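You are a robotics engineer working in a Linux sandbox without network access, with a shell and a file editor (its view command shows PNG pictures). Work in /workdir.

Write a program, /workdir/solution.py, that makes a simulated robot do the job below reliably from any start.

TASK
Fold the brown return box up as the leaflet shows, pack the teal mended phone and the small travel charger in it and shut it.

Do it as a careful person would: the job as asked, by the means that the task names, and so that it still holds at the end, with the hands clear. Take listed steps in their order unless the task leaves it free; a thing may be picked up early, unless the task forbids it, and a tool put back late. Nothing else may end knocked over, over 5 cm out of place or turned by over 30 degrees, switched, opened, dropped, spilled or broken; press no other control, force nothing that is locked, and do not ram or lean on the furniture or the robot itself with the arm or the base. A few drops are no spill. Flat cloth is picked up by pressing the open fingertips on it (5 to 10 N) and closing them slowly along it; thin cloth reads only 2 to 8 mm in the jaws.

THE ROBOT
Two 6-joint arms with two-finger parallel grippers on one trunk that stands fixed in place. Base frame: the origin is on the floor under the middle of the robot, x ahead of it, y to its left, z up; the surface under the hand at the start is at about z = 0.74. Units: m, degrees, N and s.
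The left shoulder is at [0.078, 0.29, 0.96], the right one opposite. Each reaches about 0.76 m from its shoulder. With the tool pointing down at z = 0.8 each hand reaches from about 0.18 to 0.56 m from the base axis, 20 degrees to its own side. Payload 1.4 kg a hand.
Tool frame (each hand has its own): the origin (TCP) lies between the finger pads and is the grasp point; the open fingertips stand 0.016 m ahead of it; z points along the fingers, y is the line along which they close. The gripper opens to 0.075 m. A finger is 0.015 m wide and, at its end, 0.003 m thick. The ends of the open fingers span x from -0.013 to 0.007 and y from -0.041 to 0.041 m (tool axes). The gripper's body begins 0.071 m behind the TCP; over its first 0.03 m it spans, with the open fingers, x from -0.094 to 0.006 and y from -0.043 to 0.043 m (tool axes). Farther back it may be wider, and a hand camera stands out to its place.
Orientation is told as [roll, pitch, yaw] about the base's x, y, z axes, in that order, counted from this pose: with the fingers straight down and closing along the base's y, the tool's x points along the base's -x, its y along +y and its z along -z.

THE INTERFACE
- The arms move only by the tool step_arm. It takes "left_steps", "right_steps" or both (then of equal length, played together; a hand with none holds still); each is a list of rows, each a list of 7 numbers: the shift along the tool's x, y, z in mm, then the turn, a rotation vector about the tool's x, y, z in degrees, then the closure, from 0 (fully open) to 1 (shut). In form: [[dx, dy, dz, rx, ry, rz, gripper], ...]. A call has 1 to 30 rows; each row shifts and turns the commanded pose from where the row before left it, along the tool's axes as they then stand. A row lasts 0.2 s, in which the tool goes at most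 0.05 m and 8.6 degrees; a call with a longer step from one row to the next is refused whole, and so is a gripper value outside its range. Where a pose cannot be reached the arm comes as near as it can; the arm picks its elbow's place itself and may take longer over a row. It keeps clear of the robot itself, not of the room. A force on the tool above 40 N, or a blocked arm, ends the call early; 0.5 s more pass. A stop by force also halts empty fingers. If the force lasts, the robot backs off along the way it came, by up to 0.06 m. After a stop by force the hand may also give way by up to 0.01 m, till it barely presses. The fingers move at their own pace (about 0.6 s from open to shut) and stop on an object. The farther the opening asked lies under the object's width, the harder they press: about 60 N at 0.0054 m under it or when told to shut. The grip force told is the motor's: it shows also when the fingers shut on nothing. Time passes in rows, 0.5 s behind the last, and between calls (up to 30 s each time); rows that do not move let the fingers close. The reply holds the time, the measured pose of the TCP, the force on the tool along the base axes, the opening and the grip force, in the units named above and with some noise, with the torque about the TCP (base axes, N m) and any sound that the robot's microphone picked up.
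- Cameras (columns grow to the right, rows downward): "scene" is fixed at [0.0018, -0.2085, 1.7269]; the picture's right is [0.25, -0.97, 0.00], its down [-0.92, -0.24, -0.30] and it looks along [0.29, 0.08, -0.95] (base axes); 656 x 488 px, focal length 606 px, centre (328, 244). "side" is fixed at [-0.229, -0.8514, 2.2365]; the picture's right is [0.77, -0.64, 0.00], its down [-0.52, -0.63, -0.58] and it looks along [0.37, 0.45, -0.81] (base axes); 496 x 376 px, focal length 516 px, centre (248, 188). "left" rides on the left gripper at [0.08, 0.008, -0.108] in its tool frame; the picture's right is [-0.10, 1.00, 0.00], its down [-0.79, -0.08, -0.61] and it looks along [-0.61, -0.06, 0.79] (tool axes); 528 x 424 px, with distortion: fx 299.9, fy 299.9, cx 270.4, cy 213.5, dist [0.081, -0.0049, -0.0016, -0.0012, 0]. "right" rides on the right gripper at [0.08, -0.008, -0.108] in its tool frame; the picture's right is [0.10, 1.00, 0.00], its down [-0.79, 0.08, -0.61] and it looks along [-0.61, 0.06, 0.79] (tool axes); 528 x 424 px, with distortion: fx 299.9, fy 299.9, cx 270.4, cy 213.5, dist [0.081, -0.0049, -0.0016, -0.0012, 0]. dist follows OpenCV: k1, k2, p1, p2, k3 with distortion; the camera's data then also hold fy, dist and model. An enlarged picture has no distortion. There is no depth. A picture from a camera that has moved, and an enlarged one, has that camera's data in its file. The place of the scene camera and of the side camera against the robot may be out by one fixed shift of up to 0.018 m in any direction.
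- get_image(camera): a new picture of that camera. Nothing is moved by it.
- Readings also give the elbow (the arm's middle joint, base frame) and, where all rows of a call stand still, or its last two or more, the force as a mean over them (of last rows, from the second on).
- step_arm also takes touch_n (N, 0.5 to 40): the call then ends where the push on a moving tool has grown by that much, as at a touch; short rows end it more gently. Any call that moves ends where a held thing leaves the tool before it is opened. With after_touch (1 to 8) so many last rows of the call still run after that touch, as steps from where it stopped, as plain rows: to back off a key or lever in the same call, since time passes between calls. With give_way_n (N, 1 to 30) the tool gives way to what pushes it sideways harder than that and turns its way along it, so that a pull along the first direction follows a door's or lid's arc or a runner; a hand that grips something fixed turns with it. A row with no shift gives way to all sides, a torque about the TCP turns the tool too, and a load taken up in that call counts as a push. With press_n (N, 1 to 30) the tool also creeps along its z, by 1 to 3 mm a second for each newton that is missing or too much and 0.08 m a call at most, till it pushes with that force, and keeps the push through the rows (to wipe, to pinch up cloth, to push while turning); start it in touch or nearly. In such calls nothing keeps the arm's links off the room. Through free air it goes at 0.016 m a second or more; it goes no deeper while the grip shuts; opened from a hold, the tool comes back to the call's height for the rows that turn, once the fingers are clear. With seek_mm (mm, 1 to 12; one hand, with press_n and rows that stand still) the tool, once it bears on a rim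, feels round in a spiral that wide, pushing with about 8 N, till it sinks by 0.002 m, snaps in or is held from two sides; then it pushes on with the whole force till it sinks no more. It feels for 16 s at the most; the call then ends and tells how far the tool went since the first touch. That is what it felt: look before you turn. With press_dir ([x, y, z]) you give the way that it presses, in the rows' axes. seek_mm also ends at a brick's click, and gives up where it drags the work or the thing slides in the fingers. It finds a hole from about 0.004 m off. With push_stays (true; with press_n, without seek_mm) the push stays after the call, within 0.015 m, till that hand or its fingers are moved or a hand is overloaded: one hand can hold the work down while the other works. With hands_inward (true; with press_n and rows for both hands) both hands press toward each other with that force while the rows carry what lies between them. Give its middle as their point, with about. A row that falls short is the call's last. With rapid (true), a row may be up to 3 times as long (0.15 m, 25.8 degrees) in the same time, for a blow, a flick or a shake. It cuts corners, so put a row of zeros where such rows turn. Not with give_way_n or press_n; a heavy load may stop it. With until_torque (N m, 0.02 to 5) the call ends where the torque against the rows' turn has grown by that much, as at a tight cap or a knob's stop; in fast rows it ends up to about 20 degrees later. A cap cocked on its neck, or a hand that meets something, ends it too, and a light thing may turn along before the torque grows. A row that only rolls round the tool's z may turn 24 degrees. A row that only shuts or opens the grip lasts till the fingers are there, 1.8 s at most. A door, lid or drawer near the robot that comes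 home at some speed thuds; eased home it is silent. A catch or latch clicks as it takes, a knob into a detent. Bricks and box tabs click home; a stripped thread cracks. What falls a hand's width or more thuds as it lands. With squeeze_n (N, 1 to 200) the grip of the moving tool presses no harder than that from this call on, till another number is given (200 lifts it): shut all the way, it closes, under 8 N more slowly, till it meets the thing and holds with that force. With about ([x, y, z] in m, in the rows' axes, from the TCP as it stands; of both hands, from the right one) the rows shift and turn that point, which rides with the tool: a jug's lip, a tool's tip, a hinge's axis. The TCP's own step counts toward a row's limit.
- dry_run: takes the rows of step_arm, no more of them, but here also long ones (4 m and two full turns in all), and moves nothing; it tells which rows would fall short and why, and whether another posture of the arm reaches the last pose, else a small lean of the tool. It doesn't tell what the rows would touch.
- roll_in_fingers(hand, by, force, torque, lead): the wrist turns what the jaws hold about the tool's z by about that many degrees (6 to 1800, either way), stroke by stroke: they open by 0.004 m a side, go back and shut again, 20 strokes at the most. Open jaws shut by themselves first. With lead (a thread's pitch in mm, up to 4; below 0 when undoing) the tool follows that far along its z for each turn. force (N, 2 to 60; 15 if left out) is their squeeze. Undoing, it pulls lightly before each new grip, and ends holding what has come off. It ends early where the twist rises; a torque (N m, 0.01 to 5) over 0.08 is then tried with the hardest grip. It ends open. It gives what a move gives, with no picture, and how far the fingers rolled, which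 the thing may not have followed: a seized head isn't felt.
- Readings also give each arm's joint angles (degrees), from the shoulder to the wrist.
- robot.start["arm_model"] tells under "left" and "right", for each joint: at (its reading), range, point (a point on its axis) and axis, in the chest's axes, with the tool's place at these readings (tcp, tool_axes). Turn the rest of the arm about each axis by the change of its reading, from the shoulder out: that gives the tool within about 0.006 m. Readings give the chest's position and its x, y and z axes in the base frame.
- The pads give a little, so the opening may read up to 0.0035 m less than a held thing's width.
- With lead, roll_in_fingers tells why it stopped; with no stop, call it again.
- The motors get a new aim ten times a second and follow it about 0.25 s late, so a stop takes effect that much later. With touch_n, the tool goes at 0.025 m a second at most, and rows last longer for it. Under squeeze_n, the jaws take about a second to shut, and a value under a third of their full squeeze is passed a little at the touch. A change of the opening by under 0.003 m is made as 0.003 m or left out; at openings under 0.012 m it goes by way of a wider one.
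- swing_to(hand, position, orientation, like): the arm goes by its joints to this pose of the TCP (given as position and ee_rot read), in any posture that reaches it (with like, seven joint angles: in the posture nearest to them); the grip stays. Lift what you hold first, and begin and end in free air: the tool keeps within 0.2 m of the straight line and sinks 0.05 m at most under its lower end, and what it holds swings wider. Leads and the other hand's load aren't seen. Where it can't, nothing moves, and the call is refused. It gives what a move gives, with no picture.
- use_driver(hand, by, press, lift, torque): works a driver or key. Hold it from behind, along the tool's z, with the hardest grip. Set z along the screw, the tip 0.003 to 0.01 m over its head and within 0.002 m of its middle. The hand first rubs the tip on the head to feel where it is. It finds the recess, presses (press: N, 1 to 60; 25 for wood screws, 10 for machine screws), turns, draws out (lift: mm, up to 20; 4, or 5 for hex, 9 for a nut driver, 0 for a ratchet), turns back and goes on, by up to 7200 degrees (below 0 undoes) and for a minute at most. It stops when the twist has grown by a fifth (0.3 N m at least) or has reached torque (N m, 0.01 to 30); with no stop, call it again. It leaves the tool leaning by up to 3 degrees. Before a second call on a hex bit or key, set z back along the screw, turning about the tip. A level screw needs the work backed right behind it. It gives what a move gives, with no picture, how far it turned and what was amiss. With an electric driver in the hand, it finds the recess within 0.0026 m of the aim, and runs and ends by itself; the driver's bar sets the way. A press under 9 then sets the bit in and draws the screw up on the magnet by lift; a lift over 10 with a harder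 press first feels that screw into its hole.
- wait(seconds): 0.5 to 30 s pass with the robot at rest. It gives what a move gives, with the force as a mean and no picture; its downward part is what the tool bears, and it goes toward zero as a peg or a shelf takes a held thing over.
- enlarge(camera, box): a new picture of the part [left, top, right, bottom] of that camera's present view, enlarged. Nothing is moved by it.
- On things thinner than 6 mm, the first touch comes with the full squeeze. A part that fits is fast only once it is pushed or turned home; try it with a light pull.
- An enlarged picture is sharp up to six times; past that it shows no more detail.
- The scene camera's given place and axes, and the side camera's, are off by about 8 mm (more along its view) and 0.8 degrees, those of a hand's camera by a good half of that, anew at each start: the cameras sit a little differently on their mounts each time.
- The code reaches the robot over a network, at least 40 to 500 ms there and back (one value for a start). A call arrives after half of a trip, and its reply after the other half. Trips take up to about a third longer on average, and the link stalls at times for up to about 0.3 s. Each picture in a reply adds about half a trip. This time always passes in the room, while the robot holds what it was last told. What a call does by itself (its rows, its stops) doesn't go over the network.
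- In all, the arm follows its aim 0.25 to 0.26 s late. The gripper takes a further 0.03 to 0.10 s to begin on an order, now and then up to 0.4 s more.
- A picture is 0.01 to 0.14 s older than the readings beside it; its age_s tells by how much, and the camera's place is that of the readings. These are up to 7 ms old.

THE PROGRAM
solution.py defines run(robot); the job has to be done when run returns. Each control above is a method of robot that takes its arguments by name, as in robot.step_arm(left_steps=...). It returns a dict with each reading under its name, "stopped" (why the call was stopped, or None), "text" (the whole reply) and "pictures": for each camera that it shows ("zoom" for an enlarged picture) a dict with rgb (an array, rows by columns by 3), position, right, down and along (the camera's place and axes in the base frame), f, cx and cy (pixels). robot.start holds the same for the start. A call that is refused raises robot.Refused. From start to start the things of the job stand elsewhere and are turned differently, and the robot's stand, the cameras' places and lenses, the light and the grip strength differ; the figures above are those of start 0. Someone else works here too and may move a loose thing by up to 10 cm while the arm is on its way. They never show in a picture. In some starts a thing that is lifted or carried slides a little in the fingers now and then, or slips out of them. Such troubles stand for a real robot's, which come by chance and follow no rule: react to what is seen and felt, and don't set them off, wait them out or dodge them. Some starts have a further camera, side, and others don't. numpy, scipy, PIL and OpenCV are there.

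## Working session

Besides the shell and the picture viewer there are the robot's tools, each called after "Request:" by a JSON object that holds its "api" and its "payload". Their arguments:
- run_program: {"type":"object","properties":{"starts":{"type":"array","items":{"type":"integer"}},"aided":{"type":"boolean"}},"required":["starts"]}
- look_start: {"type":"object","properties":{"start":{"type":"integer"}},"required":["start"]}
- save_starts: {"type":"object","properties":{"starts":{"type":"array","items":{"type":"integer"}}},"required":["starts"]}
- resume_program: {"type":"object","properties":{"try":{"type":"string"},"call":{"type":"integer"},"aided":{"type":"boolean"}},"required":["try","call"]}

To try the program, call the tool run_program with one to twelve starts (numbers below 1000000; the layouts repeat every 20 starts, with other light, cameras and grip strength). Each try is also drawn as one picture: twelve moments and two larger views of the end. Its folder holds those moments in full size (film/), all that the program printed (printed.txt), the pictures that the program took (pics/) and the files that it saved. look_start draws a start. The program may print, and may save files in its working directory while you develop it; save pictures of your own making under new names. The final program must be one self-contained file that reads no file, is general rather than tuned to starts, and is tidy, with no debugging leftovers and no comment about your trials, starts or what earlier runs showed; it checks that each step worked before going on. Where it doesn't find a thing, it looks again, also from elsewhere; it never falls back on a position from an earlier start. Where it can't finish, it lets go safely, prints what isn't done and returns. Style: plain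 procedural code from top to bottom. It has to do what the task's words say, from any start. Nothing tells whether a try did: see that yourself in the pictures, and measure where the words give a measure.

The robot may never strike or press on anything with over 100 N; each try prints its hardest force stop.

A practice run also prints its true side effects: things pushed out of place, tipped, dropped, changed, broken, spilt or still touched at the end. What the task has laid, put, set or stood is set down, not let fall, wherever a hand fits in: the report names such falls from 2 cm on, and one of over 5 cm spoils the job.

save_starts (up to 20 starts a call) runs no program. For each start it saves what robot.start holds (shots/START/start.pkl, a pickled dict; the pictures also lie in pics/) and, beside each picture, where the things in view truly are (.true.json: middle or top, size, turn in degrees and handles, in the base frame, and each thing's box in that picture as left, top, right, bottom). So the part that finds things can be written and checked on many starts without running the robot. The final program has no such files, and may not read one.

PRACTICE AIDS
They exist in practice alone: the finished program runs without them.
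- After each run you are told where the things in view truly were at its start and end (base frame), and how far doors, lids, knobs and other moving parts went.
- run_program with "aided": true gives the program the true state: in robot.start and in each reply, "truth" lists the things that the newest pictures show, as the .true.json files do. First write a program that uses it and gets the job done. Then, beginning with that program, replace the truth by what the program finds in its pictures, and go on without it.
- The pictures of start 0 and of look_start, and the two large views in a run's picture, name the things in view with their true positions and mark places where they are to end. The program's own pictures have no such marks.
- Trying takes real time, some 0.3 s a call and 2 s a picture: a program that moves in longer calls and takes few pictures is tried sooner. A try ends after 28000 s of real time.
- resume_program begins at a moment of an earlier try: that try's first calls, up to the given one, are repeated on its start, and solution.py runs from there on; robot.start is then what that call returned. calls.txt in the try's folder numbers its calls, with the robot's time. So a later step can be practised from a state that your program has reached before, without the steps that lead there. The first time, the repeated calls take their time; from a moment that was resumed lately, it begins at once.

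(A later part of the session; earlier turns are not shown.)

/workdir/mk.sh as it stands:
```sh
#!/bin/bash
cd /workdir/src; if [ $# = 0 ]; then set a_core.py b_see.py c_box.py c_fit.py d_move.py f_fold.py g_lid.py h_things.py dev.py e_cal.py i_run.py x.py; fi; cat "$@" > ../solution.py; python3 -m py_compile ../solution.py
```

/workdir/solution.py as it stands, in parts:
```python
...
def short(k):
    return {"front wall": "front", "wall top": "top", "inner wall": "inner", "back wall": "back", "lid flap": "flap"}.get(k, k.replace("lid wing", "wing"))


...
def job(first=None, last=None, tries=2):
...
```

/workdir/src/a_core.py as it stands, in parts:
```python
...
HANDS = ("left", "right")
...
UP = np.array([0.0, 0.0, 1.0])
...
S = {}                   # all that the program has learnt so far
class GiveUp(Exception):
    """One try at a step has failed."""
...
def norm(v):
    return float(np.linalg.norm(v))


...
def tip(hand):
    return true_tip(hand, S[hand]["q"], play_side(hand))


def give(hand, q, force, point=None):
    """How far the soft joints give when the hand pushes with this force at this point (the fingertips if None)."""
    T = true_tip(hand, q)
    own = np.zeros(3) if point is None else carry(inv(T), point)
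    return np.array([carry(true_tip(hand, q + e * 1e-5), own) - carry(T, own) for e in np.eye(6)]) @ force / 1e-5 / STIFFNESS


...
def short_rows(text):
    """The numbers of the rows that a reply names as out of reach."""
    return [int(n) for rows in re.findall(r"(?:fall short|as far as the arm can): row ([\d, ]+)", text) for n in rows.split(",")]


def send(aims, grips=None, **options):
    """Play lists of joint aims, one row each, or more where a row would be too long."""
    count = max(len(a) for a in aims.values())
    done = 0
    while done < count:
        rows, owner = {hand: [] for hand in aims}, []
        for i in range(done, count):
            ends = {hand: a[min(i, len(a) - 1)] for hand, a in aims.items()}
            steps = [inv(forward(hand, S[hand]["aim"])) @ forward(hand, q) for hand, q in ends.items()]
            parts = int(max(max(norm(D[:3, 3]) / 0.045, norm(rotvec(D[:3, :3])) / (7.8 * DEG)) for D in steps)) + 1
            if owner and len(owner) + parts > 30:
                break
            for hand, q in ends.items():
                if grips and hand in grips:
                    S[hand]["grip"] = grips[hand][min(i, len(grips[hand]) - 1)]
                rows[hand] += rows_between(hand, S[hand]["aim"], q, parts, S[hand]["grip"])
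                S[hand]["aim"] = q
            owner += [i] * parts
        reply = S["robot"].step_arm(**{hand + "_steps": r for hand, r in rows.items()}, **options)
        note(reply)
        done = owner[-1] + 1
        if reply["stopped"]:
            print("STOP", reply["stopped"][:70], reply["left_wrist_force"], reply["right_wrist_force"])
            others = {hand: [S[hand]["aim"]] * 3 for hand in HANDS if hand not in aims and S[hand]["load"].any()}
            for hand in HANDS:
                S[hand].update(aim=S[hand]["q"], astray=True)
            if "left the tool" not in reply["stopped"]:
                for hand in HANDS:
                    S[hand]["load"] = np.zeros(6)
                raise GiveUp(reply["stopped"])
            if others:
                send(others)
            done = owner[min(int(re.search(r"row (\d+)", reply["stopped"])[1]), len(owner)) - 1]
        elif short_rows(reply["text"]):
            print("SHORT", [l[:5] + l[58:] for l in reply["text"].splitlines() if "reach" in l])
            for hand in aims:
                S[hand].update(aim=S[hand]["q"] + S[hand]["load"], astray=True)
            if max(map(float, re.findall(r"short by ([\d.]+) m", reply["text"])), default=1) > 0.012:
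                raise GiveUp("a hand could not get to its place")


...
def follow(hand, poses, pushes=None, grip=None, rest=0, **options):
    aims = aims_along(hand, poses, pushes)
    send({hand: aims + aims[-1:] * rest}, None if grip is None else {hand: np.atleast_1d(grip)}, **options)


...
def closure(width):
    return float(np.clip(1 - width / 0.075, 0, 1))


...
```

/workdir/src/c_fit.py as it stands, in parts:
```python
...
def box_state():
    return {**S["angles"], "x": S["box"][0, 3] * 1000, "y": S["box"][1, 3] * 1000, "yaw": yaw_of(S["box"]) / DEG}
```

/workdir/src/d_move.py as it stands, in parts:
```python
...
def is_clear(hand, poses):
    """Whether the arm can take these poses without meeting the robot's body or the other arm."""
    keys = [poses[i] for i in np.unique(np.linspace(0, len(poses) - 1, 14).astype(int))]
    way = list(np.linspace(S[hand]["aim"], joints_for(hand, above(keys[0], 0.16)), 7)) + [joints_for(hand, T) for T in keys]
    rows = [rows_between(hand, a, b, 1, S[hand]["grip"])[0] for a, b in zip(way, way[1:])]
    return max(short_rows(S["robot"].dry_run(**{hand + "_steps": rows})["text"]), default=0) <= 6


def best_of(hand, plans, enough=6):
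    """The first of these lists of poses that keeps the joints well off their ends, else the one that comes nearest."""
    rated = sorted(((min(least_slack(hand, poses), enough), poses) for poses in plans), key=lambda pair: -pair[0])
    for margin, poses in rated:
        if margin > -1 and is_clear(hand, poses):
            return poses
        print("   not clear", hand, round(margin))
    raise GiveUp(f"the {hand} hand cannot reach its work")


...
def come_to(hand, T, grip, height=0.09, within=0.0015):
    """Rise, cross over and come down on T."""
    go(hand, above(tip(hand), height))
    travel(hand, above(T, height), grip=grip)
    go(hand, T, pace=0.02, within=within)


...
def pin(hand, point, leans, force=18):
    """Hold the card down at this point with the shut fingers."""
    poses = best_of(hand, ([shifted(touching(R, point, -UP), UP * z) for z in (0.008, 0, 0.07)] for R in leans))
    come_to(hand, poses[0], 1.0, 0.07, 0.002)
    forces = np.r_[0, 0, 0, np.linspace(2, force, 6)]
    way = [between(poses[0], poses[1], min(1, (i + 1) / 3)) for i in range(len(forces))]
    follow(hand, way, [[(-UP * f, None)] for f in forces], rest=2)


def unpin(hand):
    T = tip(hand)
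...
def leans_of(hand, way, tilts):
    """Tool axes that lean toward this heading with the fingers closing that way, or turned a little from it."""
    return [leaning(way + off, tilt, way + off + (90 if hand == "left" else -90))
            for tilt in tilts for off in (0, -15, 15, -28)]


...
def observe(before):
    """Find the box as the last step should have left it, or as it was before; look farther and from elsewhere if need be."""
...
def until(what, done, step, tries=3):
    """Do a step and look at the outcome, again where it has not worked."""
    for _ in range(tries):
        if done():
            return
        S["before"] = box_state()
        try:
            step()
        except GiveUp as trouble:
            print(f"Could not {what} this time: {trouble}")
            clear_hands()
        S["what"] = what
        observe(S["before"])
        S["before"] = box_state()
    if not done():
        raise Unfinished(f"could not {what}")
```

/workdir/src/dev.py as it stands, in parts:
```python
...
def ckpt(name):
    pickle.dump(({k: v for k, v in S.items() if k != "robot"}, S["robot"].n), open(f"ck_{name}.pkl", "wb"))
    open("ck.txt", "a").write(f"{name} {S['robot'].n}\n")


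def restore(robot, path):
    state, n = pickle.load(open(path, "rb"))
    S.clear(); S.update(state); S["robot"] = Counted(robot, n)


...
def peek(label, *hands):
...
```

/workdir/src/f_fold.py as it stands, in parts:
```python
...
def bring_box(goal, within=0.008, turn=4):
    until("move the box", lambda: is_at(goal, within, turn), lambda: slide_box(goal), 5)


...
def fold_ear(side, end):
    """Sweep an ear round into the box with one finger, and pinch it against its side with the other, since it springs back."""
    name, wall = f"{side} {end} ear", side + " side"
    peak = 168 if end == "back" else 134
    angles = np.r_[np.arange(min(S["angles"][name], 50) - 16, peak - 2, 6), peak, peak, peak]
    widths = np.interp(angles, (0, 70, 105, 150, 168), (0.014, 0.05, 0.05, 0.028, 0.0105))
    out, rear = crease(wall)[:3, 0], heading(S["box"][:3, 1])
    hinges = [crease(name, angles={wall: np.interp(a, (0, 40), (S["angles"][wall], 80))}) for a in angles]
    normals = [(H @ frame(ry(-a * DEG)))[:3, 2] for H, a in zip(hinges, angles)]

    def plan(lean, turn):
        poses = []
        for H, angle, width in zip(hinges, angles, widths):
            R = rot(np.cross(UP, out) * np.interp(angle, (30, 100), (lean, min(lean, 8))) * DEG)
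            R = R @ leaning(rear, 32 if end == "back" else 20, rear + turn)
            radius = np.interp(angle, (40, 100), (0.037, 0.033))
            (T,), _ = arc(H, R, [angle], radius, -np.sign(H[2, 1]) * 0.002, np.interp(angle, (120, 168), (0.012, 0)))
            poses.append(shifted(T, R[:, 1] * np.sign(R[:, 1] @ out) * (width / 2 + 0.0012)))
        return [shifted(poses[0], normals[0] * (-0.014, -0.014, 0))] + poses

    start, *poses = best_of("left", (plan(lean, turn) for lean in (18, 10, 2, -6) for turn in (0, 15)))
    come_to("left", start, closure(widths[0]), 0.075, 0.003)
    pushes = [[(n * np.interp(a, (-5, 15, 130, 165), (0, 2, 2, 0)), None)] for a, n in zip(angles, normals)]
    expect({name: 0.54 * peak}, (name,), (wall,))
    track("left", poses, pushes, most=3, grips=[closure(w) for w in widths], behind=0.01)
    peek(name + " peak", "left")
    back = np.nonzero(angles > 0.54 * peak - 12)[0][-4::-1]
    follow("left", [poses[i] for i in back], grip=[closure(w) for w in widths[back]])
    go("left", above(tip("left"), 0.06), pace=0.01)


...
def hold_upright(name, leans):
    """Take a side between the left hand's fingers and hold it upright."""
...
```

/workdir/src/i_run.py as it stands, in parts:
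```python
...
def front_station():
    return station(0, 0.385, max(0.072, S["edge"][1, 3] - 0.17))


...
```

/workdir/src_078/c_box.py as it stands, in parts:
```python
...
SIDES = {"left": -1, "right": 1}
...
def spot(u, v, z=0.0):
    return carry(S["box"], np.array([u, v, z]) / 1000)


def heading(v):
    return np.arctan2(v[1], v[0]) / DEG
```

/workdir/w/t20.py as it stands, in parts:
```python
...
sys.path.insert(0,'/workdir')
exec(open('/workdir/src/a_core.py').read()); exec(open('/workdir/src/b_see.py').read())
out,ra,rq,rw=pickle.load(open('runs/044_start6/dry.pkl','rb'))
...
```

Request:
{"api": "run_program", "payload": {"starts": [6,0,1], "aided": true}}

```text
start 6: the program ran to its end; ended at 528 s after 354 calls; force stops 0; side effects: none; picture: runs/089_start6/film.png
truly, at the start (base frame, m): brown return box middle [0.405, 0.143, 0.747], turned -92.0 degrees; teal mended phone middle [0.484, -0.181, 0.754], turned -107.0 degrees; brown return box inside top [0.407, 0.143, 0.749], turned -92.0 degrees; small travel charger middle [0.29, -0.237, 0.757], turned 96.0 degrees; brown return box left front ear middle [0.327, 0.247, 0.747], turned to -0.0 degrees (shut 90.0, open 0.0); brown return box left side middle [0.409, 0.244, 0.747], turned to -0.0 degrees (shut 90.0, open 0.0); brown return box inner wall middle [0.278, 0.148, 0.747], turned to 0.0 degrees (shut 90.0, open 0.0); brown return box left back ear middle [0.489, 0.241, 0.747], turned to 0.0 degrees (shut 90.0, open 0.0); brown return box wall top middle [0.301, 0.147, 0.747], turned to 0.0 degrees (shut 90.0, open 0.0); brown return box front wall middle [0.324, 0.146, 0.747], turned to -0.0 degrees (shut 90.0, open 0.0)
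truly, at the end (base frame, m): brown return box middle [0.414, 0.145, 0.748], turned 1.0 degrees; teal mended phone middle [0.484, -0.181, 0.754], turned -107.0 degrees; brown return box inside top [0.414, 0.147, 0.749], turned 1.0 degrees; small travel charger middle [0.29, -0.237, 0.757], turned 96.0 degrees; brown return box left lid wing middle [0.32, 0.303, 0.747], turned to 1.2 degrees (shut 90.0, open 0.0); brown return box lid flap middle [0.411, 0.374, 0.745], turned to -0.0 degrees (shut 90.0, open 0.0); brown return box lid middle [0.412, 0.302, 0.746], turned to -0.3 degrees (shut 90.0, open 0.0); brown return box left back ear middle [0.345, 0.201, 0.774], turned to 94.5 degrees (shut 90.0, open 0.0); brown return box back wall middle [0.413, 0.226, 0.747], turned to -0.5 degrees (shut 90.0, open 0.0); brown return box left side middle [0.325, 0.144, 0.766], turned to 66.7 degrees (shut 90.0, open 0.0); brown return box right lid wing middle [0.503, 0.306, 0.746], turned to 0.0 degrees (shut 90.0, open 0.0); brown return box right back ear middle [0.487, 0.204, 0.776], turned to 91.9 degrees (shut 90.0, open 0.0)
truly, parts that move: brown return box left front ear turns from 90 (shut) to 0 (open) degrees: -0 at the start, -1 to 138.1 on the way, 73.2 at the end; brown return box left side turns from 90 (shut) to 0 (open) degrees: -0 at the start, -0 to 134.5 on the way, 66.7 at the end; brown return box inner wall turns from 90 (shut) to 0 (open) degrees: 0 at the start, -0.5 to 12.6 on the way, -0.5 at the end; brown return box left back ear turns from 90 (shut) to 0 (open) degrees: 0 at the start, -1 to 171 on the way, 94.5 at the end; brown return box wall top turns from 90 (shut) to 0 (open) degrees: 0 at the start, -0.2 to 50.1 on the way, 27.1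 at the end; brown return box front wall turns from 90 (shut) to 0 (open) degrees: -0 at the start, -1.7 to 10.3 on the way, 0.2 at the end; brown return box right front ear turns from 90 (shut) to 0 (open) degrees: -0 at the start, -5.2 to 129.9 on the way, 68.8 at the end; brown return box right side turns from 90 (shut) to 0 (open) degrees: 0 at the start, 0 to 134.9 on the way, 55.9 at the end
cal 0.6 2.2 [(7, 5), (7, 5)] edge 0.216 3
73 first: m98/100 at 419,141,-91 err 0,0,0 Lside 71(70)
91 move the box: m99/100 at 380,170,-87 err -0,0,0
136 second: m98/100 at 382,176,-88 err -1,0,-0 Rside 70
153 move the box: m98/100 at 388,145,2 err -2,0,0
250 ears: m98/100 at 390,147,2 err -2,-0,-0 LfrE 72(73) LbkE 94(95) RfrE 68 RbkE 92(92)
capped rtip [-37.8 -63.8  31.4] w 43.7 F [-1.7 -2.1  0.4] box+37-6-3t0 | LfrE 73, Lside 69, LbkE 95, top 27, RfrE 69, Rside 72, RbkE 92 
sloped rtip [-28.1 -57.8  12.1] w 43.7 F [-2.4 -3.   0.7] box+37-6-3t0 | LfrE 73, Lside 67, top 27, LbkE 95, RfrE 69, Rside 72, RbkE 92 
squeezed rtip [-28.5 -60.2  12.3] w 2.7 F [-0.5 -0.3  1.6] box+35-4-2t0 | LfrE 92, Lside 67, top 27, LbkE 94, RfrE 69, Rside 72, RbkE 92 
SHORT ['left row 5 (row 5: the arm would meet the other arm; short by 0.005 m and 0.0 degrees)']
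SHORT ['left row 1 (row 1: the arm would meet the other arm; short by 0.043 m and 5.0 degrees)']
Could not front this time: a hand could not get to its place
SHORT ['left row 1 (row 1: the arm would meet the other arm; short by 0.009 m and 2.0 degrees)']
354 front: m100/100 at 422,149,2 err -0,0,0 inner 33 Rside 58
NOT DONE: could not front

start 0: the program ran to its end; ended at 689 s after 411 calls; force stops 0; side effects: return box on the floor; picture: runs/089_start0/film.png
truly, at the start (base frame, m): brown return box middle [0.461, 0.104, 0.747], turned 41.0 degrees; teal mended phone middle [0.468, -0.189, 0.754], turned 89.0 degrees; brown return box inside top [0.46, 0.105, 0.749], turned 41.0 degrees; small travel charger middle [0.251, -0.179, 0.757], turned -36.0 degrees; brown return box left lid wing middle [0.287, 0.165, 0.747], turned to 0.0 degrees (shut 90.0, open 0.0); brown return box left back ear middle [0.332, 0.099, 0.747], turned to 0.0 degrees (shut 90.0, open 0.0); brown return box lid middle [0.358, 0.223, 0.747], turned to -0.0 degrees (shut 90.0, open 0.0); brown return box back wall middle [0.408, 0.165, 0.747], turned to -0.0 degrees (shut 90.0, open 0.0); brown return box lid flap middle [0.311, 0.277, 0.747], turned to -0.0 degrees (shut 90.0, open 0.0); brown return box left side middle [0.384, 0.037, 0.747], turned to -0.0 degrees (shut 90.0, open 0.0); brown return box right lid wing middle [0.425, 0.284, 0.747], turned to 0.0 degrees (shut 90.0, open 0.0); brown return box right back ear middle [0.484, 0.23, 0.747], turned to 0.0 degrees (shut 90.0, open 0.0); brown return box left front ear middle [0.438, -0.025, 0.747], turned to -0.0 degrees (shut 90.0, open 0.0); brown return box right side middle [0.537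, 0.17, 0.747], turned to 0.0 degrees (shut 90.0, open 0.0); brown return box front wall middle [0.514, 0.042, 0.747], turned to -0.0 degrees (shut 90.0, open 0.0); brown return box wall top middle [0.529, 0.025, 0.747], turned to 0.0 degrees (shut 90.0, open 0.0)
truly, at the end (base frame, m): brown return box middle [0.128, 0.632, 0.002], turned -11.0 degrees; teal mended phone middle [0.468, -0.188, 0.754], turned 89.0 degrees; small travel charger middle [0.251, -0.178, 0.757], turned -36.0 degrees; leaflet middle [0.617, -0.3, 0.879], turned -93.0 degrees
truly, parts that move: brown return box left lid wing turns from 90 (shut) to 0 (open) degrees: 0 at the start, 0 to 0 on the way, 0 at the end; brown return box left back ear turns from 90 (shut) to 0 (open) degrees: 0 at the start, -1 to 168.6 on the way, 91.4 at the end; brown return box lid turns from 90 (shut) to 0 (open) degrees: -0 at the start, -0.7 to 0.8 on the way, -0.2 at the end; brown return box back wall turns from 90 (shut) to 0 (open) degrees: -0 at the start, -1.4 to 2.7 on the way, -0.4 at the end; brown return box lid flap turns from 90 (shut) to 0 (open) degrees: -0 at the start, -0 to -0 on the way, -0 at the end; brown return box left side turns from 90 (shut) to 0 (open) degrees: -0 at the start, -0 to 134.5 on the way, 55.8 at the end; brown return box right lid wing turns from 90 (shut) to 0 (open) degrees: 0 at the start, 0 to 1.6 on the way, 1.3 at the end; brown return box right back ear turns from 90 (shut) to 0 (open) degrees: 0 at the start, -3.2 to 165.3 on the way, 91.4 at the end
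cal 0.8 2.3 [(7, 3), (7, 6)] edge 0.199 -2
slot ltip [-45.6 -40.7   2. ] w 49.9 F [-2.1  2.3  1.4] box-2-10+1t0 |  
55 lay the blank by the board's edge: m100/80 at 425,112,79 err -0,-0,1
90 first: m99/81 at 427,107,78 err -0,0,1 Rside 74(72)
108 move the box: m100/75 at 412,150,87 err -1,0,1
150 second: m99/73 at 414,156,88 err -0,0,-0 Lside 70
167 move the box: m98/82 at 374,134,-0 err -1,1,-0
   not clear left 6
   not clear left 6
Could not ears this time: something is in the way of the left hand
271 ears: m96/92 at 400,116,5 err 1,-0,0 Lside 67(72!) LbkE 91(92) Rside 62 RbkE 10(10)
288 move the box: m98/87 at 377,131,-3 err -0,-0,0
   not clear left 6
397 ears: m87/36 at 199,377,-26 err -37,-28,-169 TILT 57 Lside 71(56!) Rside 57(49!) RfrE 94(167!) RbkE 0(91!)
398 ears: m64/33 at 206,388,-24 err -29,-18,-167 TILT 57 Lside 100(56!) LfrE 49(1!) Rside 60(49!) RfrE 94(167!) RbkE 0(91!)
   >> 400 heard: thud
404 ears: m8/49 at 240,503,63 err 121,-131,74 fr 37 inner 8 lid 28 Lside 2 LfrE 24 Rside 34 RfrE 31 RbkE 3 Rwing 52
405 ears: m21/79 at 348,488,259 err 229,-146,-90 inner 8 bk 10 lid 10 Lside 2 LfrE 24 LbkE 7 Lwing 41 Rside 0 RbkE 24
411 ears: m56/81 at 392,459,271 err 273,-176,-79 bk 10 lid 22 Lside 55 LfrE 24 LbkE 15 Lwing 39 Rside 46 RbkE 2
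NOT DONE: the box is not to be made out

start 1: the program ran to its end; ended at 504 s after 320 calls; force stops 0; side effects: none; picture: runs/089_start1/film.png
truly, at the start (base frame, m): brown return box middle [0.468, 0.18, 0.747], turned -55.0 degrees; teal mended phone middle [0.472, -0.236, 0.754], turned 148.0 degrees; brown return box inside top [0.469, 0.181, 0.749], turned -55.0 degrees; small travel charger middle [0.416, -0.12, 0.757], turned -45.0 degrees; brown return box left side middle [0.41, 0.263, 0.747], turned to -0.0 degrees (shut 90.0, open 0.0); brown return box left front ear middle [0.342, 0.215, 0.747], turned to -0.0 degrees (shut 90.0, open 0.0); brown return box left back ear middle [0.476, 0.309, 0.747], turned to 0.0 degrees (shut 90.0, open 0.0); brown return box left lid wing middle [0.546, 0.346, 0.747], turned to 0.0 degrees (shut 90.0, open 0.0); brown return box front wall middle [0.401, 0.133, 0.747], turned to -0.0 degrees (shut 90.0, open 0.0); brown return box back wall middle [0.534, 0.227, 0.747], turned to -0.0 degrees (shut 90.0, open 0.0); brown return box wall top middle [0.382, 0.12, 0.747], turned to 0.0 degrees (shut 90.0, open 0.0); brown return box inner wall middle [0.364, 0.107, 0.747], turned to 0.0 degrees (shut 90.0, open 0.0); brown return box lid middle [0.596, 0.27, 0.747], turned to -0.0 degrees (shut 90.0, open 0.0)
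truly, at the end (base frame, m): brown return box middle [0.407, 0.164, 0.748], turned 1.0 degrees; teal mended phone middle [0.472, -0.236, 0.754], turned 148.0 degrees; brown return box inside top [0.407, 0.166, 0.749], turned 1.0 degrees; small travel charger middle [0.416, -0.119, 0.757], turned -45.0 degrees; brown return box left lid wing middle [0.313, 0.323, 0.746], turned to 1.3 degrees (shut 90.0, open 0.0); brown return box lid flap middle [0.404, 0.393, 0.745], turned to 0.0 degrees (shut 90.0, open 0.0); brown return box lid middle [0.405, 0.321, 0.746], turned to -0.7 degrees (shut 90.0, open 0.0); brown return box left back ear middle [0.334, 0.221, 0.776], turned to 92.0 degrees (shut 90.0, open 0.0); brown return box back wall middle [0.406, 0.245, 0.747], turned to -0.5 degrees (shut 90.0, open 0.0); brown return box left side middle [0.315, 0.163, 0.765], turned to 59.9 degrees (shut 90.0, open 0.0); brown return box right lid wing middle [0.496, 0.325, 0.746], turned to 0.0 degrees (shut 90.0, open 0.0); brown return box right back ear middle [0.475, 0.223, 0.774], turned to 89.6 degrees (shut 90.0, open 0.0); brown return box left front ear middle [0.337, 0.102, 0.776], turned to 83.1 degrees (shut 90.0, open 0.0)
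truly, parts that move: brown return box left side turns from 90 (shut) to 0 (open) degrees: -0 at the start, -0 to 132.4 on the way, 59.9 at the end; brown return box left front ear turns from 90 (shut) to 0 (open) degrees: -0 at the start, -0 to 157.5 on the way, 83.1 at the end; brown return box left back ear turns from 90 (shut) to 0 (open) degrees: 0 at the start, 0 to 168.3 on the way, 92 at the end; brown return box left lid wing turns from 90 (shut) to 0 (open) degrees: 0 at the start, 0 to 1.4 on the way, 1.3 at the end; brown return box front wall turns from 90 (shut) to 0 (open) degrees: -0 at the start, -4.3 to 1.6 on the way, 0 at the end; brown return box back wall turns from 90 (shut) to 0 (open) degrees: -0 at the start, -0.5 to 2.3 on the way, -0.5 at the end; brown return box wall top turns from 90 (shut) to 0 (open) degrees: 0 at the start, -0.3 to 0.9 on the way, -0.2 at the end; brown return box inner wall turns from 90 (shut) to 0 (open) degrees: 0 at the start, 0 to 2.3 on the way, 0.2 at the end
cal 0.77 2.7 [(7, 3), (7, 5)] edge 0.242 0
slot ltip [ 43.5 -41.8   1.1] w 49.9 F [ 2.3 -1.5 -0.4] box+1-13-2t0 |  
55 lay the blank by the board's edge: m99/100 at 377,158,-83 err -0,-1,0
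89 first: m100/100 at 384,150,-83 err -0,-0,0 Lside 70(69)
107 move the box: m99/100 at 379,199,-90 err -1,-0,-0
151 second: m100/100 at 383,208,-91 err 0,-0,0 Rside 70(71)
168 move the box: m98/100 at 386,174,-2 err 0,-0,1
STOP stopped in row 3 (left hand): the held thing left the tool; the comman [-0.2, -0.7, -0.3] [-0.7, -0.9, 2.8]
284 ears: m98/100 at 397,165,1 err 0,-1,-0 Lside 60(60) LfrE 81(83) LbkE 90(92) RbkE 89(90)
317 ears: m97/100 at 397,165,1 err 0,-0,-0 RfrE 68
   not clear left 6
   not clear left 6
Could not front this time: the left hand cannot reach its work
320 front: m100/100 at 397,165,1 err 0,-1,-0 fr 8
NOT DONE: could not front
```

```bash
cd /workdir && grep -l "sloped\|squeezed" runs/*/printed.txt | tr '\n' ' '; for r in $(grep -l "sloped\|squeezed" runs/0[4-7]*/printed.txt | tail -4); do echo $r; grep -h "raised\|capped\|sloped\|squeezed\|pushed\|under" $r | cut -c1-330; done; grep -n "def fold_ear" -A28 src_078/f_fold.py | head -60
```

```text
runs/031_start6/printed.txt runs/032_start6/printed.txt runs/034_start6/printed.txt runs/036_start6/printed.txt runs/037_start6/printed.txt runs/038_start6/printed.txt runs/046_start6/printed.txt runs/047_start6/printed.txt runs/048_start6/printed.txt runs/049_start6/printed.txt runs/085_start6/printed.txt runs/087_start6/printed.txt runs/088_start6/printed.txt runs/089_start6/printed.txt runs/046_start6/printed.txt
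== ckpt sloped call 337 t=477.2
== ckpt squeezed call 346 t=486.2
runs/047_start6/printed.txt
== ckpt sloped call 335 t=475.3
== ckpt squeezed call 343 t=484.3
runs/048_start6/printed.txt
== ckpt pushed call 315 t=471.7
== ckpt sloped call 345 t=488.5
== ckpt squeezed call 354 t=497.9
runs/049_start6/printed.txt
under rtip [ -32.9 -133.6   -1.8] w 0.0 F [-0.7 -2.8  1.4] box [0.346, 0.147, 0.755] 2.0 tilt 5 | Rback ear 79, Rside 89, Lfront ear 84, back 1, Rfront ear 79, lid 1, Lside 66, Lback ear 50 
== ckpt pushed call 306 t=451.4
== ckpt capped call 314 t=457.6
== ckpt sloped call 344 t=474.6
== ckpt squeezed call 354 t=483.3
168:def fold_ear(side, end):
169-    """Sweep an ear round into the box, well past its place."""
170-    name = f"{side} {end} ear"
171-    angles = np.r_[np.arange(min(S['angles'][name], 40) - 16, 167, 6), 167, 167, 167]
172-    out, back = crease(side + " side")[:3, 0], S["box"][:3, 1]
173-
174-    def plan(lean, turn):
175-        R = rot(np.cross(UP, out) * lean * DEG) @ leaning(heading(back), 20, heading(back) + turn)
176-        poses, normals = [], []
177-        for angle in angles:
178-            H = crease(name, angles={**S["angles"], side + " side": np.interp(angle, (0, 40), (S["angles"][side + " side"], max(82, S["angles"][side + " side"])))})
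179-            sense = np.sign(H[2, 1])
180-            pose, normal = arc(H, R, [angle], 0.032, sense * 0.001, 0.015)
181-            poses, normals = poses + pose, normals + normal
182-        S["normals"] = normals
183-        return poses
184-
185-    poses = best_of("left", (plan(lean, turn) for lean in (10, 0, -8) for turn in (0, 20)))
186-    come_to("left", poses[0], 1.0, 0.075)
187-    pushes = [[(n * np.interp(a, (-5, 15), (0, 1.5)), None)] for a, n in zip(angles, S["normals"])]
188-    track("left", poses, pushes, most=3)
189-    peek(name + " peak", "left")
190-    ease_off("left", poses[-4:-22:-1])
191-    go("left", above(tip("left"), 0.06), pace=0.01)
192-
193-
194:def fold_ears():
195-    out = heading(-S["box"][:3, 1])
196-    for end, v in (("back", -30), ("front", -125)):
197-        pin("right", spot(0, v, 1.4), leans_of("right", out, (48, 55)), 20)
198-        for side in SIDES:
199-            fold_ear(side, end)
200-            peek("done", "left")
201-        unpin("right")
202-    for hand in HANDS:
203-        withdraw(hand)
204-
205-
206-def far_side():
207-    return "right side" if S["box"][0, 0] > 0 else "left side"
208-
209-
210-def side_hold(name, angle, lean=35, along=0.027):
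211-    """The left hand's pose when it holds a side at this angle, leaning toward the lid."""
212-    P = crease(name) @ frame(ry(-angle * DEG))
213-    back = S["box"][:3, 1]
214-    fingers = -P[:3, 0] * np.cos(lean * DEG) - back * np.sin(lean * DEG)
215-    return frame(tool(fingers, back), P[:3, 3] + P[:3, 0] * 0.019 + back * along)
216-
217-
218-def hold_upright(name, leans):
219-    """Take a side between the left hand's fingers and hold it upright."""
220-    angles = np.linspace(max(S["angles"][name], 74), 91, 5)
221-    poses = best_of("left", ([drawn_back(side_hold(name, angles[0], lean), 0.04)] + [side_hold(name, a, lean) for a in angles] for lean in leans))
222-    come_to("left", poses[0], closure(0.03))
```

View /workdir/runs/089_start0/film.png

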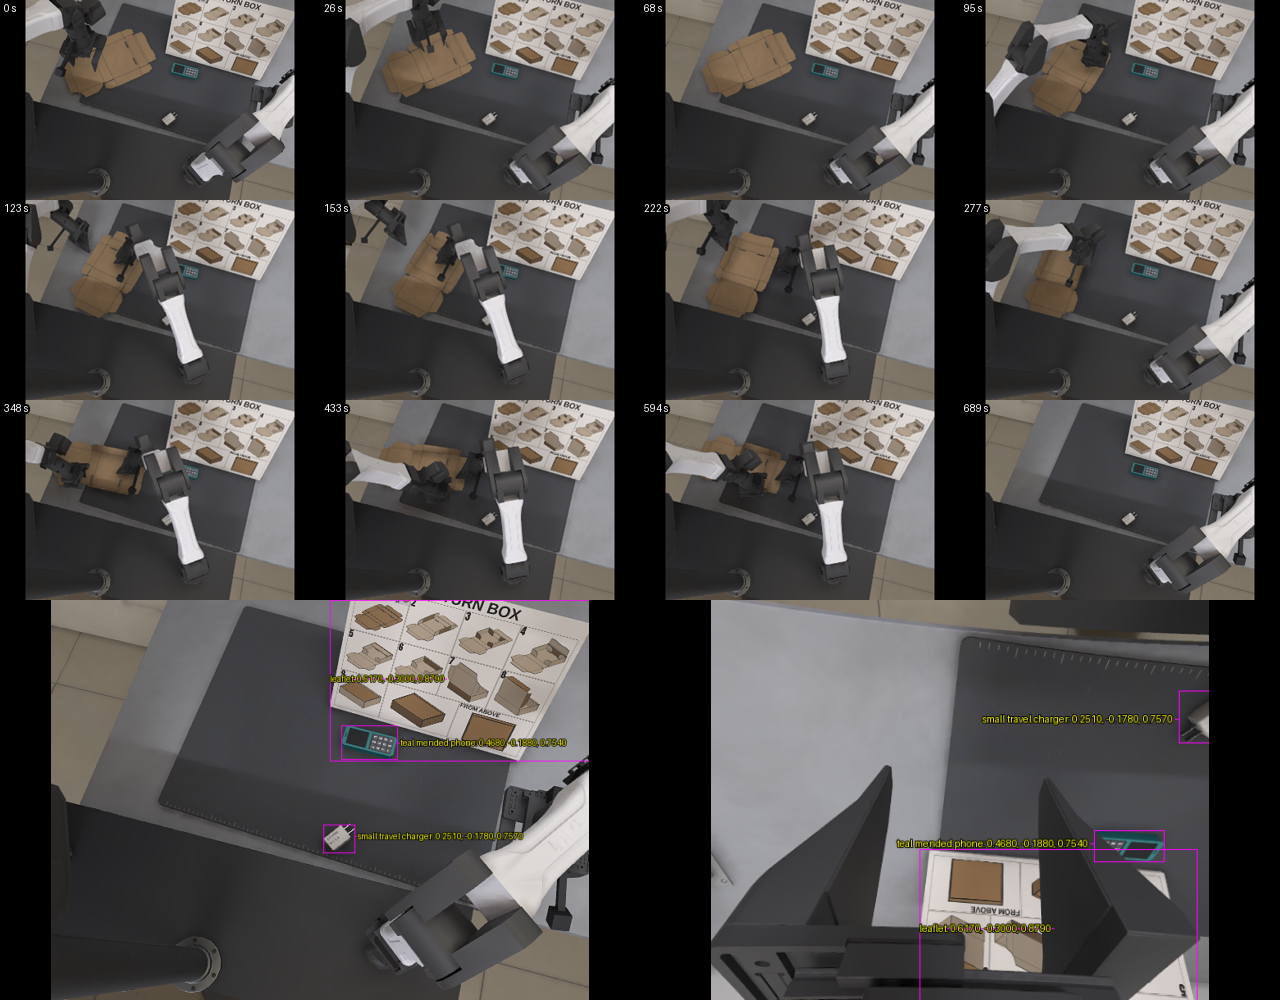

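```bash
cd /workdir && python3 - <<'E'
p='src/a_core.py'; s=open(p).read()
p='src/d_move.py'; s=open(p).read()
s=s.replace('''        observe(S["before"])
        S["before"] = box_state()
''','''        observe(S["before"])
        ckpt(str(S["robot"].n))
''')
open(p,'w').write(s)
p='src/f_fold.py'; s=open(p).read()
s=s.replace('''    come_to("left", start, closure(widths[0]), 0.075, 0.003)
''','''    come_to("left", start, closure(widths[0]), 0.075, 0.003)
    peek(name + " start", "left", "right")
''')
open(p,'w').write(s)
E
cat runs/089_start0/ck.txt
cat > src/x.py <<'E'


def run(robot):
    restore(robot, "/workdir/runs/089_start0/ck_second.pkl")
    bring_box(front_station(), 0.02, 8)
    S["peeks"] = ["start"]
    S["trace"] = "left"; S["watch"] = ["back ear", "side"]
    pin("right", spot(0, -30, 1.4), leans_of("right", heading(-S["box"][:3, 1]), (48, 55)), 20)
    ckpt("pinned")
    for side in SIDES:
        fold_ear(side, "back")
E
./mk.sh
```

```text
cal 37
first 90
second 150
```

Request:
{"api": "resume_program", "payload": {"try": "089_start0", "call": 150, "aided": true}}

```text
start 0: the program ran to its end; ended at 394 s after 93 calls; force stops 0; side effects: return box is still touched; picture: runs/090_start0/film.png
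truly, at the start (base frame, m): brown return box middle [0.461, 0.104, 0.747], turned 41.0 degrees; teal mended phone middle [0.468, -0.189, 0.754], turned 89.0 degrees; brown return box inside top [0.46, 0.105, 0.749], turned 41.0 degrees; small travel charger middle [0.251, -0.179, 0.757], turned -36.0 degrees; brown return box left lid wing middle [0.287, 0.165, 0.747], turned to 0.0 degrees (shut 90.0, open 0.0); brown return box left back ear middle [0.332, 0.099, 0.747], turned to 0.0 degrees (shut 90.0, open 0.0); brown return box lid middle [0.358, 0.223, 0.747], turned to -0.0 degrees (shut 90.0, open 0.0); brown return box back wall middle [0.408, 0.165, 0.747], turned to -0.0 degrees (shut 90.0, open 0.0); brown return box lid flap middle [0.311, 0.277, 0.747], turned to -0.0 degrees (shut 90.0, open 0.0); brown return box left side middle [0.384, 0.037, 0.747], turned to -0.0 degrees (shut 90.0, open 0.0); brown return box right lid wing middle [0.425, 0.284, 0.747], turned to 0.0 degrees (shut 90.0, open 0.0); brown return box right back ear middle [0.484, 0.23, 0.747], turned to 0.0 degrees (shut 90.0, open 0.0); brown return box left front ear middle [0.438, -0.025, 0.747], turned to -0.0 degrees (shut 90.0, open 0.0); brown return box right side middle [0.537, 0.17, 0.747], turned to 0.0 degrees (shut 90.0, open 0.0); brown return box front wall middle [0.514, 0.042, 0.747], turned to -0.0 degrees (shut 90.0, open 0.0); brown return box wall top middle [0.529, 0.025, 0.747], turned to 0.0 degrees (shut 90.0, open 0.0)
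truly, at the end (base frame, m): brown return box middle [0.395, 0.118, 0.747], turned 6.0 degrees; teal mended phone middle [0.468, -0.188, 0.754], turned 89.0 degrees; brown return box inside top [0.395, 0.12, 0.749], turned 6.0 degrees; small travel charger middle [0.251, -0.178, 0.757], turned -36.0 degrees; brown return box front wall middle [0.404, 0.037, 0.747], turned to 0.0 degrees (shut 90.0, open 0.0); brown return box right back ear middle [0.468, 0.206, 0.767], turned to 14.2 degrees (shut 90.0, open 0.0); brown return box wall top middle [0.407, 0.015, 0.747], turned to 0.0 degrees (shut 90.0, open 0.0); brown return box inner wall middle [0.409, -0.008, 0.747], turned to -0.0 degrees (shut 90.0, open 0.0); brown return box left side middle [0.307, 0.108, 0.766], turned to 69.1 degrees (shut 90.0, open 0.0); brown return box left front ear middle [0.316, 0.026, 0.765], turned to -1.0 degrees (shut 90.0, open 0.0); brown return box right side middle [0.482, 0.128, 0.766], turned to 72.3 degrees (shut 90.0, open 0.0); brown return box right front ear middle [0.492, 0.046, 0.766], turned to -1.1 degrees (shut 90.0, open 0.0); brown return box right lid wing middle [0.469, 0.287, 0.747], turned to 1.4 degrees (shut 90.0, open 0.0); brown return box back wall middle [0.386, 0.199, 0.747], turned to 0.0 degrees (shut 90.0, open 0.0); brown return box left back ear middle [0.322, 0.166, 0.773], turned to 95.8 degrees (shut 90.0, open 0.0); brown return box lid middle [0.378, 0.274, 0.747], turned to -0.4 degrees (shut 90.0, open 0.0)
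truly, parts that move: brown return box left lid wing turns from 90 (shut) to 0 (open) degrees: 0 at the start, 0 to 0 on the way, 0 at the end; brown return box left back ear turns from 90 (shut) to 0 (open) degrees: 0 at the start, -1 to 171.2 on the way, 95.8 at the end; brown return box lid turns from 90 (shut) to 0 (open) degrees: -0 at the start, -0.5 to 0.8 on the way, -0.4 at the end; brown return box back wall turns from 90 (shut) to 0 (open) degrees: -0 at the start, -0.4 to 2.7 on the way, 0 at the end; brown return box lid flap turns from 90 (shut) to 0 (open) degrees: -0 at the start, -0 to -0 on the way, -0 at the end; brown return box left side turns from 90 (shut) to 0 (open) degrees: -0 at the start, -0 to 134.5 on the way, 69.1 at the end; brown return box right lid wing turns from 90 (shut) to 0 (open) degrees: 0 at the start, 0 to 1.6 on the way, 1.4 at the end; brown return box right back ear turns from 90 (shut) to 0 (open) degrees: 0 at the start, -3.2 to 37.3 on the way, 14.2 at the end
F [-0.6  1.1  1.7] box+6-6+1t0 Lback ear 69, Lside 79, Rside 72
w49 [-82.4  58.   22.5] [-5.2 -0.6 -0.6] F [-1.8  1.5  0.9] box+7-6+1t0 Lback ear 89, Lside 74, Rside 72
w41 [-85.1  50.9  19.9] [-10.2   3.4  -3. ] F [-0.9  2.3  1. ] box+7-7+1t0 Lback ear 104, Lside 67, Rside 72
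w41 [-79.8  49.5  21.3] [-5.   1.9 -1.7] F [-1.   1.7  0.9] box+7-7+1t0 Lback ear 105, Lside 67, Rside 72
w33 [-75.3  37.6  21.8] [ 1.3  0.7 -0.2] F [0.8 0.6 1.6] box+7-7+1t0 Lback ear 126, Lside 66, Rside 72
w20 [-78.5  32.6  19.1] [ 1.3  3.4 -1.5] F [0.2 0.5 1. ] box+7-7+1t0 Lback ear 150, Lside 71, Rside 72
w9 [-77.9  29.   19.1] [ 3.   2.4 -0.6] F [-0.7  2.3  2. ] box+8-7+1t0 Lback ear 171, Lside 78, Rside 72
w10 [-74.   28.7  19.1] [ 7.   2.1 -0.6] F [-0.4  0.6  1. ] box+8-7+1t0 Lback ear 167, Lside 82, Rside 72
   not clear left 6
right back ear start ltip [125.   87.2  10.8] w 14.0 F [0.7 1.  0.2] rtip [  8.1 -40.4  -4.3] w 0.0 F [ 0.2 -6.3 24.9] box+10-10+2t0 | Lside 69, Rside 71, LbkE 96 
w14 [105.7  94.2   8.7] [ 0.9 -0.3 -4.2] F [ 3.3 -0.  -1.3] box+11-10+2t0 Rback ear 6, Lside 69, Rside 72, Lback ear 96
w21 [92.7 96.5 13.8] [-4.8  0.4 -2. ] F [ 3.7  0.3 -0.9] box+11-10+3t0 Rback ear 18, Rside 82, Lside 69, Lback ear 96
w30 [81.7 94.  17.7] [-8.1 -0.3  0.1] F [ 3.6  0.6 -0.3] box+11-11+3t0 Rback ear 37, Rside 82, Lside 69, Lback ear 96
w40 [80.  83.5 20.2] [-4.2 -5.4  1.7] F [ 2.2  0.8 -1.4] box+12-11+3t0 Rback ear 14, Lside 69, Rside 72, Lback ear 96
w49 [85.7 75.3 20.8] [ 4.1 -5.1  1.7] F [ 3.1  1.  -1. ] box+12-11+3t0 Rback ear 14, Rside 72, Lside 69, Lback ear 96
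w49 [82.9 62.8 22.2] [ 5.  -6.6  2.2] F [ 2.9 -0.  -1.5] box+12-12+3t0 Rback ear 14, Rside 72, Lside 69, Lback ear 96
w49 [85.  56.7 22.1] [ 8.1 -2.4  1.7] F [ 3.3  0.9 -1.6] box+13-12+3t0 Rback ear 14, Rside 72, Lside 69, Lback ear 96
w42 [82.2 49.1 20.9] [8.1 0.6 0.2] F [3.  0.8 0.3] box+13-12+4t0 Rback ear 14, Rside 74, Lside 69, Lback ear 96
w34 [85.3 40.  22.4] [9.6 2.5 2.1] F [-2.1  0.1  0.9] box+13-12+4t0 Rback ear 14, Rside 76, Lside 69, Lback ear 96
w34 [83.7 39.7 22. ] [8.  2.1 1.6] F [-2.7  0.8  1. ] box+13-13+4t0 Rback ear 14, Rside 77, Lside 69, Lback ear 96
w21 [81.5 37.7 17.9] [ 2.5  8.3 -1.6] F [0.2 2.6 1.4] box+14-13+5t0 Rback ear 14, Rside 90, Lside 69, Lback ear 96
w11 [84.1 34.  17.8] [ 3.6  7.3 -1.3] F [0.2 1.7 1. ] box+13-13+5t0 Rback ear 14, Rside 97, Lside 69, Lback ear 96
w11 [83.3 31.7 18.2] [ 2.7  5.1 -0.9] F [0.2 3.4 1.2] box+13-13+6t0 Rback ear 14, Rside 99, Lside 69, Lback ear 96
```

```bash
cd /workdir && cat runs/090_start0/printed.txt | sed 's/back ear/bE/g' | cut -c1-190; cat runs/090_start0/ck.txt
```

```text
167 move the box: m97/80 at 374,135,0 err -0,1,-0
left bE start ltip [-128.8   87.3    8.9] w 14.4 F [-0.4  0.9  1.2] rtip [ -0.3 -36.1  -4.5] w 0.0 F [-0.5 -3.4 24.4] box+3-3+1t0 | Lside 72, Rside 72 
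w14 [-107.5   94.2   10.2] [ 0.5 -0.1 -2.4] F [-1.3 -1.1  1.4] box+3-4+1t0 Lside 72, Rside 72
w21 [-92.6  95.1  17.5] [ 7.9 -1.6  0.9] F [-2.6  0.4 -1.1] box+4-4+1t0 LbE 14, Lside 76, Rside 72
w30 [-89.   94.4  21.6] [ 3.  -1.1  2.1] F [-2.8  1.3  1.2] box+5-5+1t0 LbE 20, Lside 81, Rside 72
w40 [-83.5  87.5  22.5] [ 1.9 -2.6  1.6] F [-2.4  2.   1.8] box+5-5+1t0 LbE 39, Lside 80, Rside 72
w49 [-82.7  82.   22.4] [-0.5  0.8  0.2] F [-1.5  1.6  1.4] box+6-6+1t0 LbE 48, Lside 81, Rside 72
w49 [-78.6  69.7  23. ] [-0.5  0.2  0.1] F [-0.6  1.1  1.7] box+6-6+1t0 LbE 69, Lside 79, Rside 72
w49 [-82.4  58.   22.5] [-5.2 -0.6 -0.6] F [-1.8  1.5  0.9] box+7-6+1t0 LbE 89, Lside 74, Rside 72
w41 [-85.1  50.9  19.9] [-10.2   3.4  -3. ] F [-0.9  2.3  1. ] box+7-7+1t0 LbE 104, Lside 67, Rside 72
w41 [-79.8  49.5  21.3] [-5.   1.9 -1.7] F [-1.   1.7  0.9] box+7-7+1t0 LbE 105, Lside 67, Rside 72
w33 [-75.3  37.6  21.8] [ 1.3  0.7 -0.2] F [0.8 0.6 1.6] box+7-7+1t0 LbE 126, Lside 66, Rside 72
w20 [-78.5  32.6  19.1] [ 1.3  3.4 -1.5] F [0.2 0.5 1. ] box+7-7+1t0 LbE 150, Lside 71, Rside 72
w9 [-77.9  29.   19.1] [ 3.   2.4 -0.6] F [-0.7  2.3  2. ] box+8-7+1t0 LbE 171, Lside 78, Rside 72
w10 [-74.   28.7  19.1] [ 7.   2.1 -0.6] F [-0.4  0.6  1. ] box+8-7+1t0 LbE 167, Lside 82, Rside 72
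   not clear left 6
right bE start ltip [125.   87.2  10.8] w 14.0 F [0.7 1.  0.2] rtip [  8.1 -40.4  -4.3] w 0.0 F [ 0.2 -6.3 24.9] box+10-10+2t0 | Lside 69, Rside 71, LbkE 96 
w14 [105.7  94.2   8.7] [ 0.9 -0.3 -4.2] F [ 3.3 -0.  -1.3] box+11-10+2t0 RbE 6, Lside 69, Rside 72, LbE 96
w21 [92.7 96.5 13.8] [-4.8  0.4 -2. ] F [ 3.7  0.3 -0.9] box+11-10+3t0 RbE 18, Rside 82, Lside 69, LbE 96
w30 [81.7 94.  17.7] [-8.1 -0.3  0.1] F [ 3.6  0.6 -0.3] box+11-11+3t0 RbE 37, Rside 82, Lside 69, LbE 96
w40 [80.  83.5 20.2] [-4.2 -5.4  1.7] F [ 2.2  0.8 -1.4] box+12-11+3t0 RbE 14, Lside 69, Rside 72, LbE 96
w49 [85.7 75.3 20.8] [ 4.1 -5.1  1.7] F [ 3.1  1.  -1. ] box+12-11+3t0 RbE 14, Rside 72, Lside 69, LbE 96
w49 [82.9 62.8 22.2] [ 5.  -6.6  2.2] F [ 2.9 -0.  -1.5] box+12-12+3t0 RbE 14, Rside 72, Lside 69, LbE 96
w49 [85.  56.7 22.1] [ 8.1 -2.4  1.7] F [ 3.3  0.9 -1.6] box+13-12+3t0 RbE 14, Rside 72, Lside 69, LbE 96
w42 [82.2 49.1 20.9] [8.1 0.6 0.2] F [3.  0.8 0.3] box+13-12+4t0 RbE 14, Rside 74, Lside 69, LbE 96
w34 [85.3 40.  22.4] [9.6 2.5 2.1] F [-2.1  0.1  0.9] box+13-12+4t0 RbE 14, Rside 76, Lside 69, LbE 96
w34 [83.7 39.7 22. ] [8.  2.1 1.6] F [-2.7  0.8  1. ] box+13-13+4t0 RbE 14, Rside 77, Lside 69, LbE 96
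w21 [81.5 37.7 17.9] [ 2.5  8.3 -1.6] F [0.2 2.6 1.4] box+14-13+5t0 RbE 14, Rside 90, Lside 69, LbE 96
w11 [84.1 34.  17.8] [ 3.6  7.3 -1.3] F [0.2 1.7 1. ] box+13-13+5t0 RbE 14, Rside 97, Lside 69, LbE 96
w11 [83.3 31.7 18.2] [ 2.7  5.1 -0.9] F [0.2 3.4 1.2] box+13-13+6t0 RbE 14, Rside 99, Lside 69, LbE 96
167 167
pinned 173
```

```bash
cd /workdir && python3 - <<'E'
p='src/a_core.py'; s=open(p).read()
s=s.replace('''    """Play lists of joint aims, one row each, or more where a row would be too long."""
    count = max(len(a) for a in aims.values())
''','''    """Play lists of joint aims, one row each, or more where a row would be too long."""
    for hand in HANDS:
        if hand in aims:
            S[hand]["anchor"] = None
        elif S[hand].get("anchor") and not options:
            aims = {**aims, hand: [steadied(hand)]}
    count = max(len(a) for a in aims.values())
''')
s=s.replace('''def send(aims, grips=None''','''def anchor(hand, point):
    """A hand that presses on the box creeps and takes the box along: from now on, keep it at this point."""
    S[hand]["anchor"] = S[hand]["aim"], point


def steadied(hand):
    aim, point = S[hand]["anchor"]
    pull = (point - tip(hand)[:3, 3]) * (1200, 1200, 0)
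    return aim + give(hand, S[hand]["q"], pull * min(1, 6 / (norm(pull) + 1e-6)))


def send(aims, grips=None''')
s=s.replace('''            others = {hand: [S[hand]["aim"]] * 3 for hand in HANDS if hand not in aims and S[hand]["load"].any()}
''','''            others = {hand: ([S[hand]["aim"]] * 3, S[hand].get("anchor")) for hand in HANDS if hand not in aims and S[hand]["load"].any()}
''')
s=s.replace('''            if others:
                send(others)
''','''            for hand, (aim, held) in others.items():
                send({hand: aim})
                S[hand]["anchor"] = held
''')
s=s.replace('''                    S[hand]["load"] = np.zeros(6)
                raise GiveUp(reply["stopped"])''','''                    S[hand].update(load=np.zeros(6), anchor=None)
                raise GiveUp(reply["stopped"])''')
open(p,'w').write(s)
p='src/d_move.py'; s=open(p).read()
s=s.replace('''    follow(hand, way, [[(-UP * f, None)] for f in forces], rest=2)

''','''    follow(hand, way, [[(-UP * f, None)] for f in forces], rest=2)
    anchor(hand, poses[1][:3, 3])

''')
s=s.replace('''    return max(short_rows(S["robot"].dry_run(**{hand + "_steps": rows})["text"]), default=0) <= 6
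''','''    text = S["robot"].dry_run(**{hand + "_steps": rows})["text"]
    if max(short_rows(text), default=0) > 6: print("   ", re.findall(r"fall short.*", text)[0][:230])
    return max(short_rows(text), default=0) <= 6
''')
s=s.replace('''        print("   not clear", hand, round(margin))
''','')
open(p,'w').write(s)
p='src/f_fold.py'; s=open(p).read()
s=s.replace('''    peak = 168 if end == "back" else 134
''','''    peak = 168 if end == "back" else 156
''')
open(p,'w').write(s)
E
./mk.sh; cat runs/089_start1/ck.txt; cp solution.py w/sol_a.py
cat > src/x.py <<'E'


def run(robot):
    restore(robot, "/workdir/runs/090_start0/ck_167.pkl")
    S["peeks"] = ["start", "peak"]
    job("ears", "ears")
    try:
        bring_box(front_station(), 0.015, 5)
        hold_upright("right side", (35, 30))
    except GiveUp as e:
        print(e)
E
./mk.sh
```

```text
cal 37
first 89
second 151
ears 317
```

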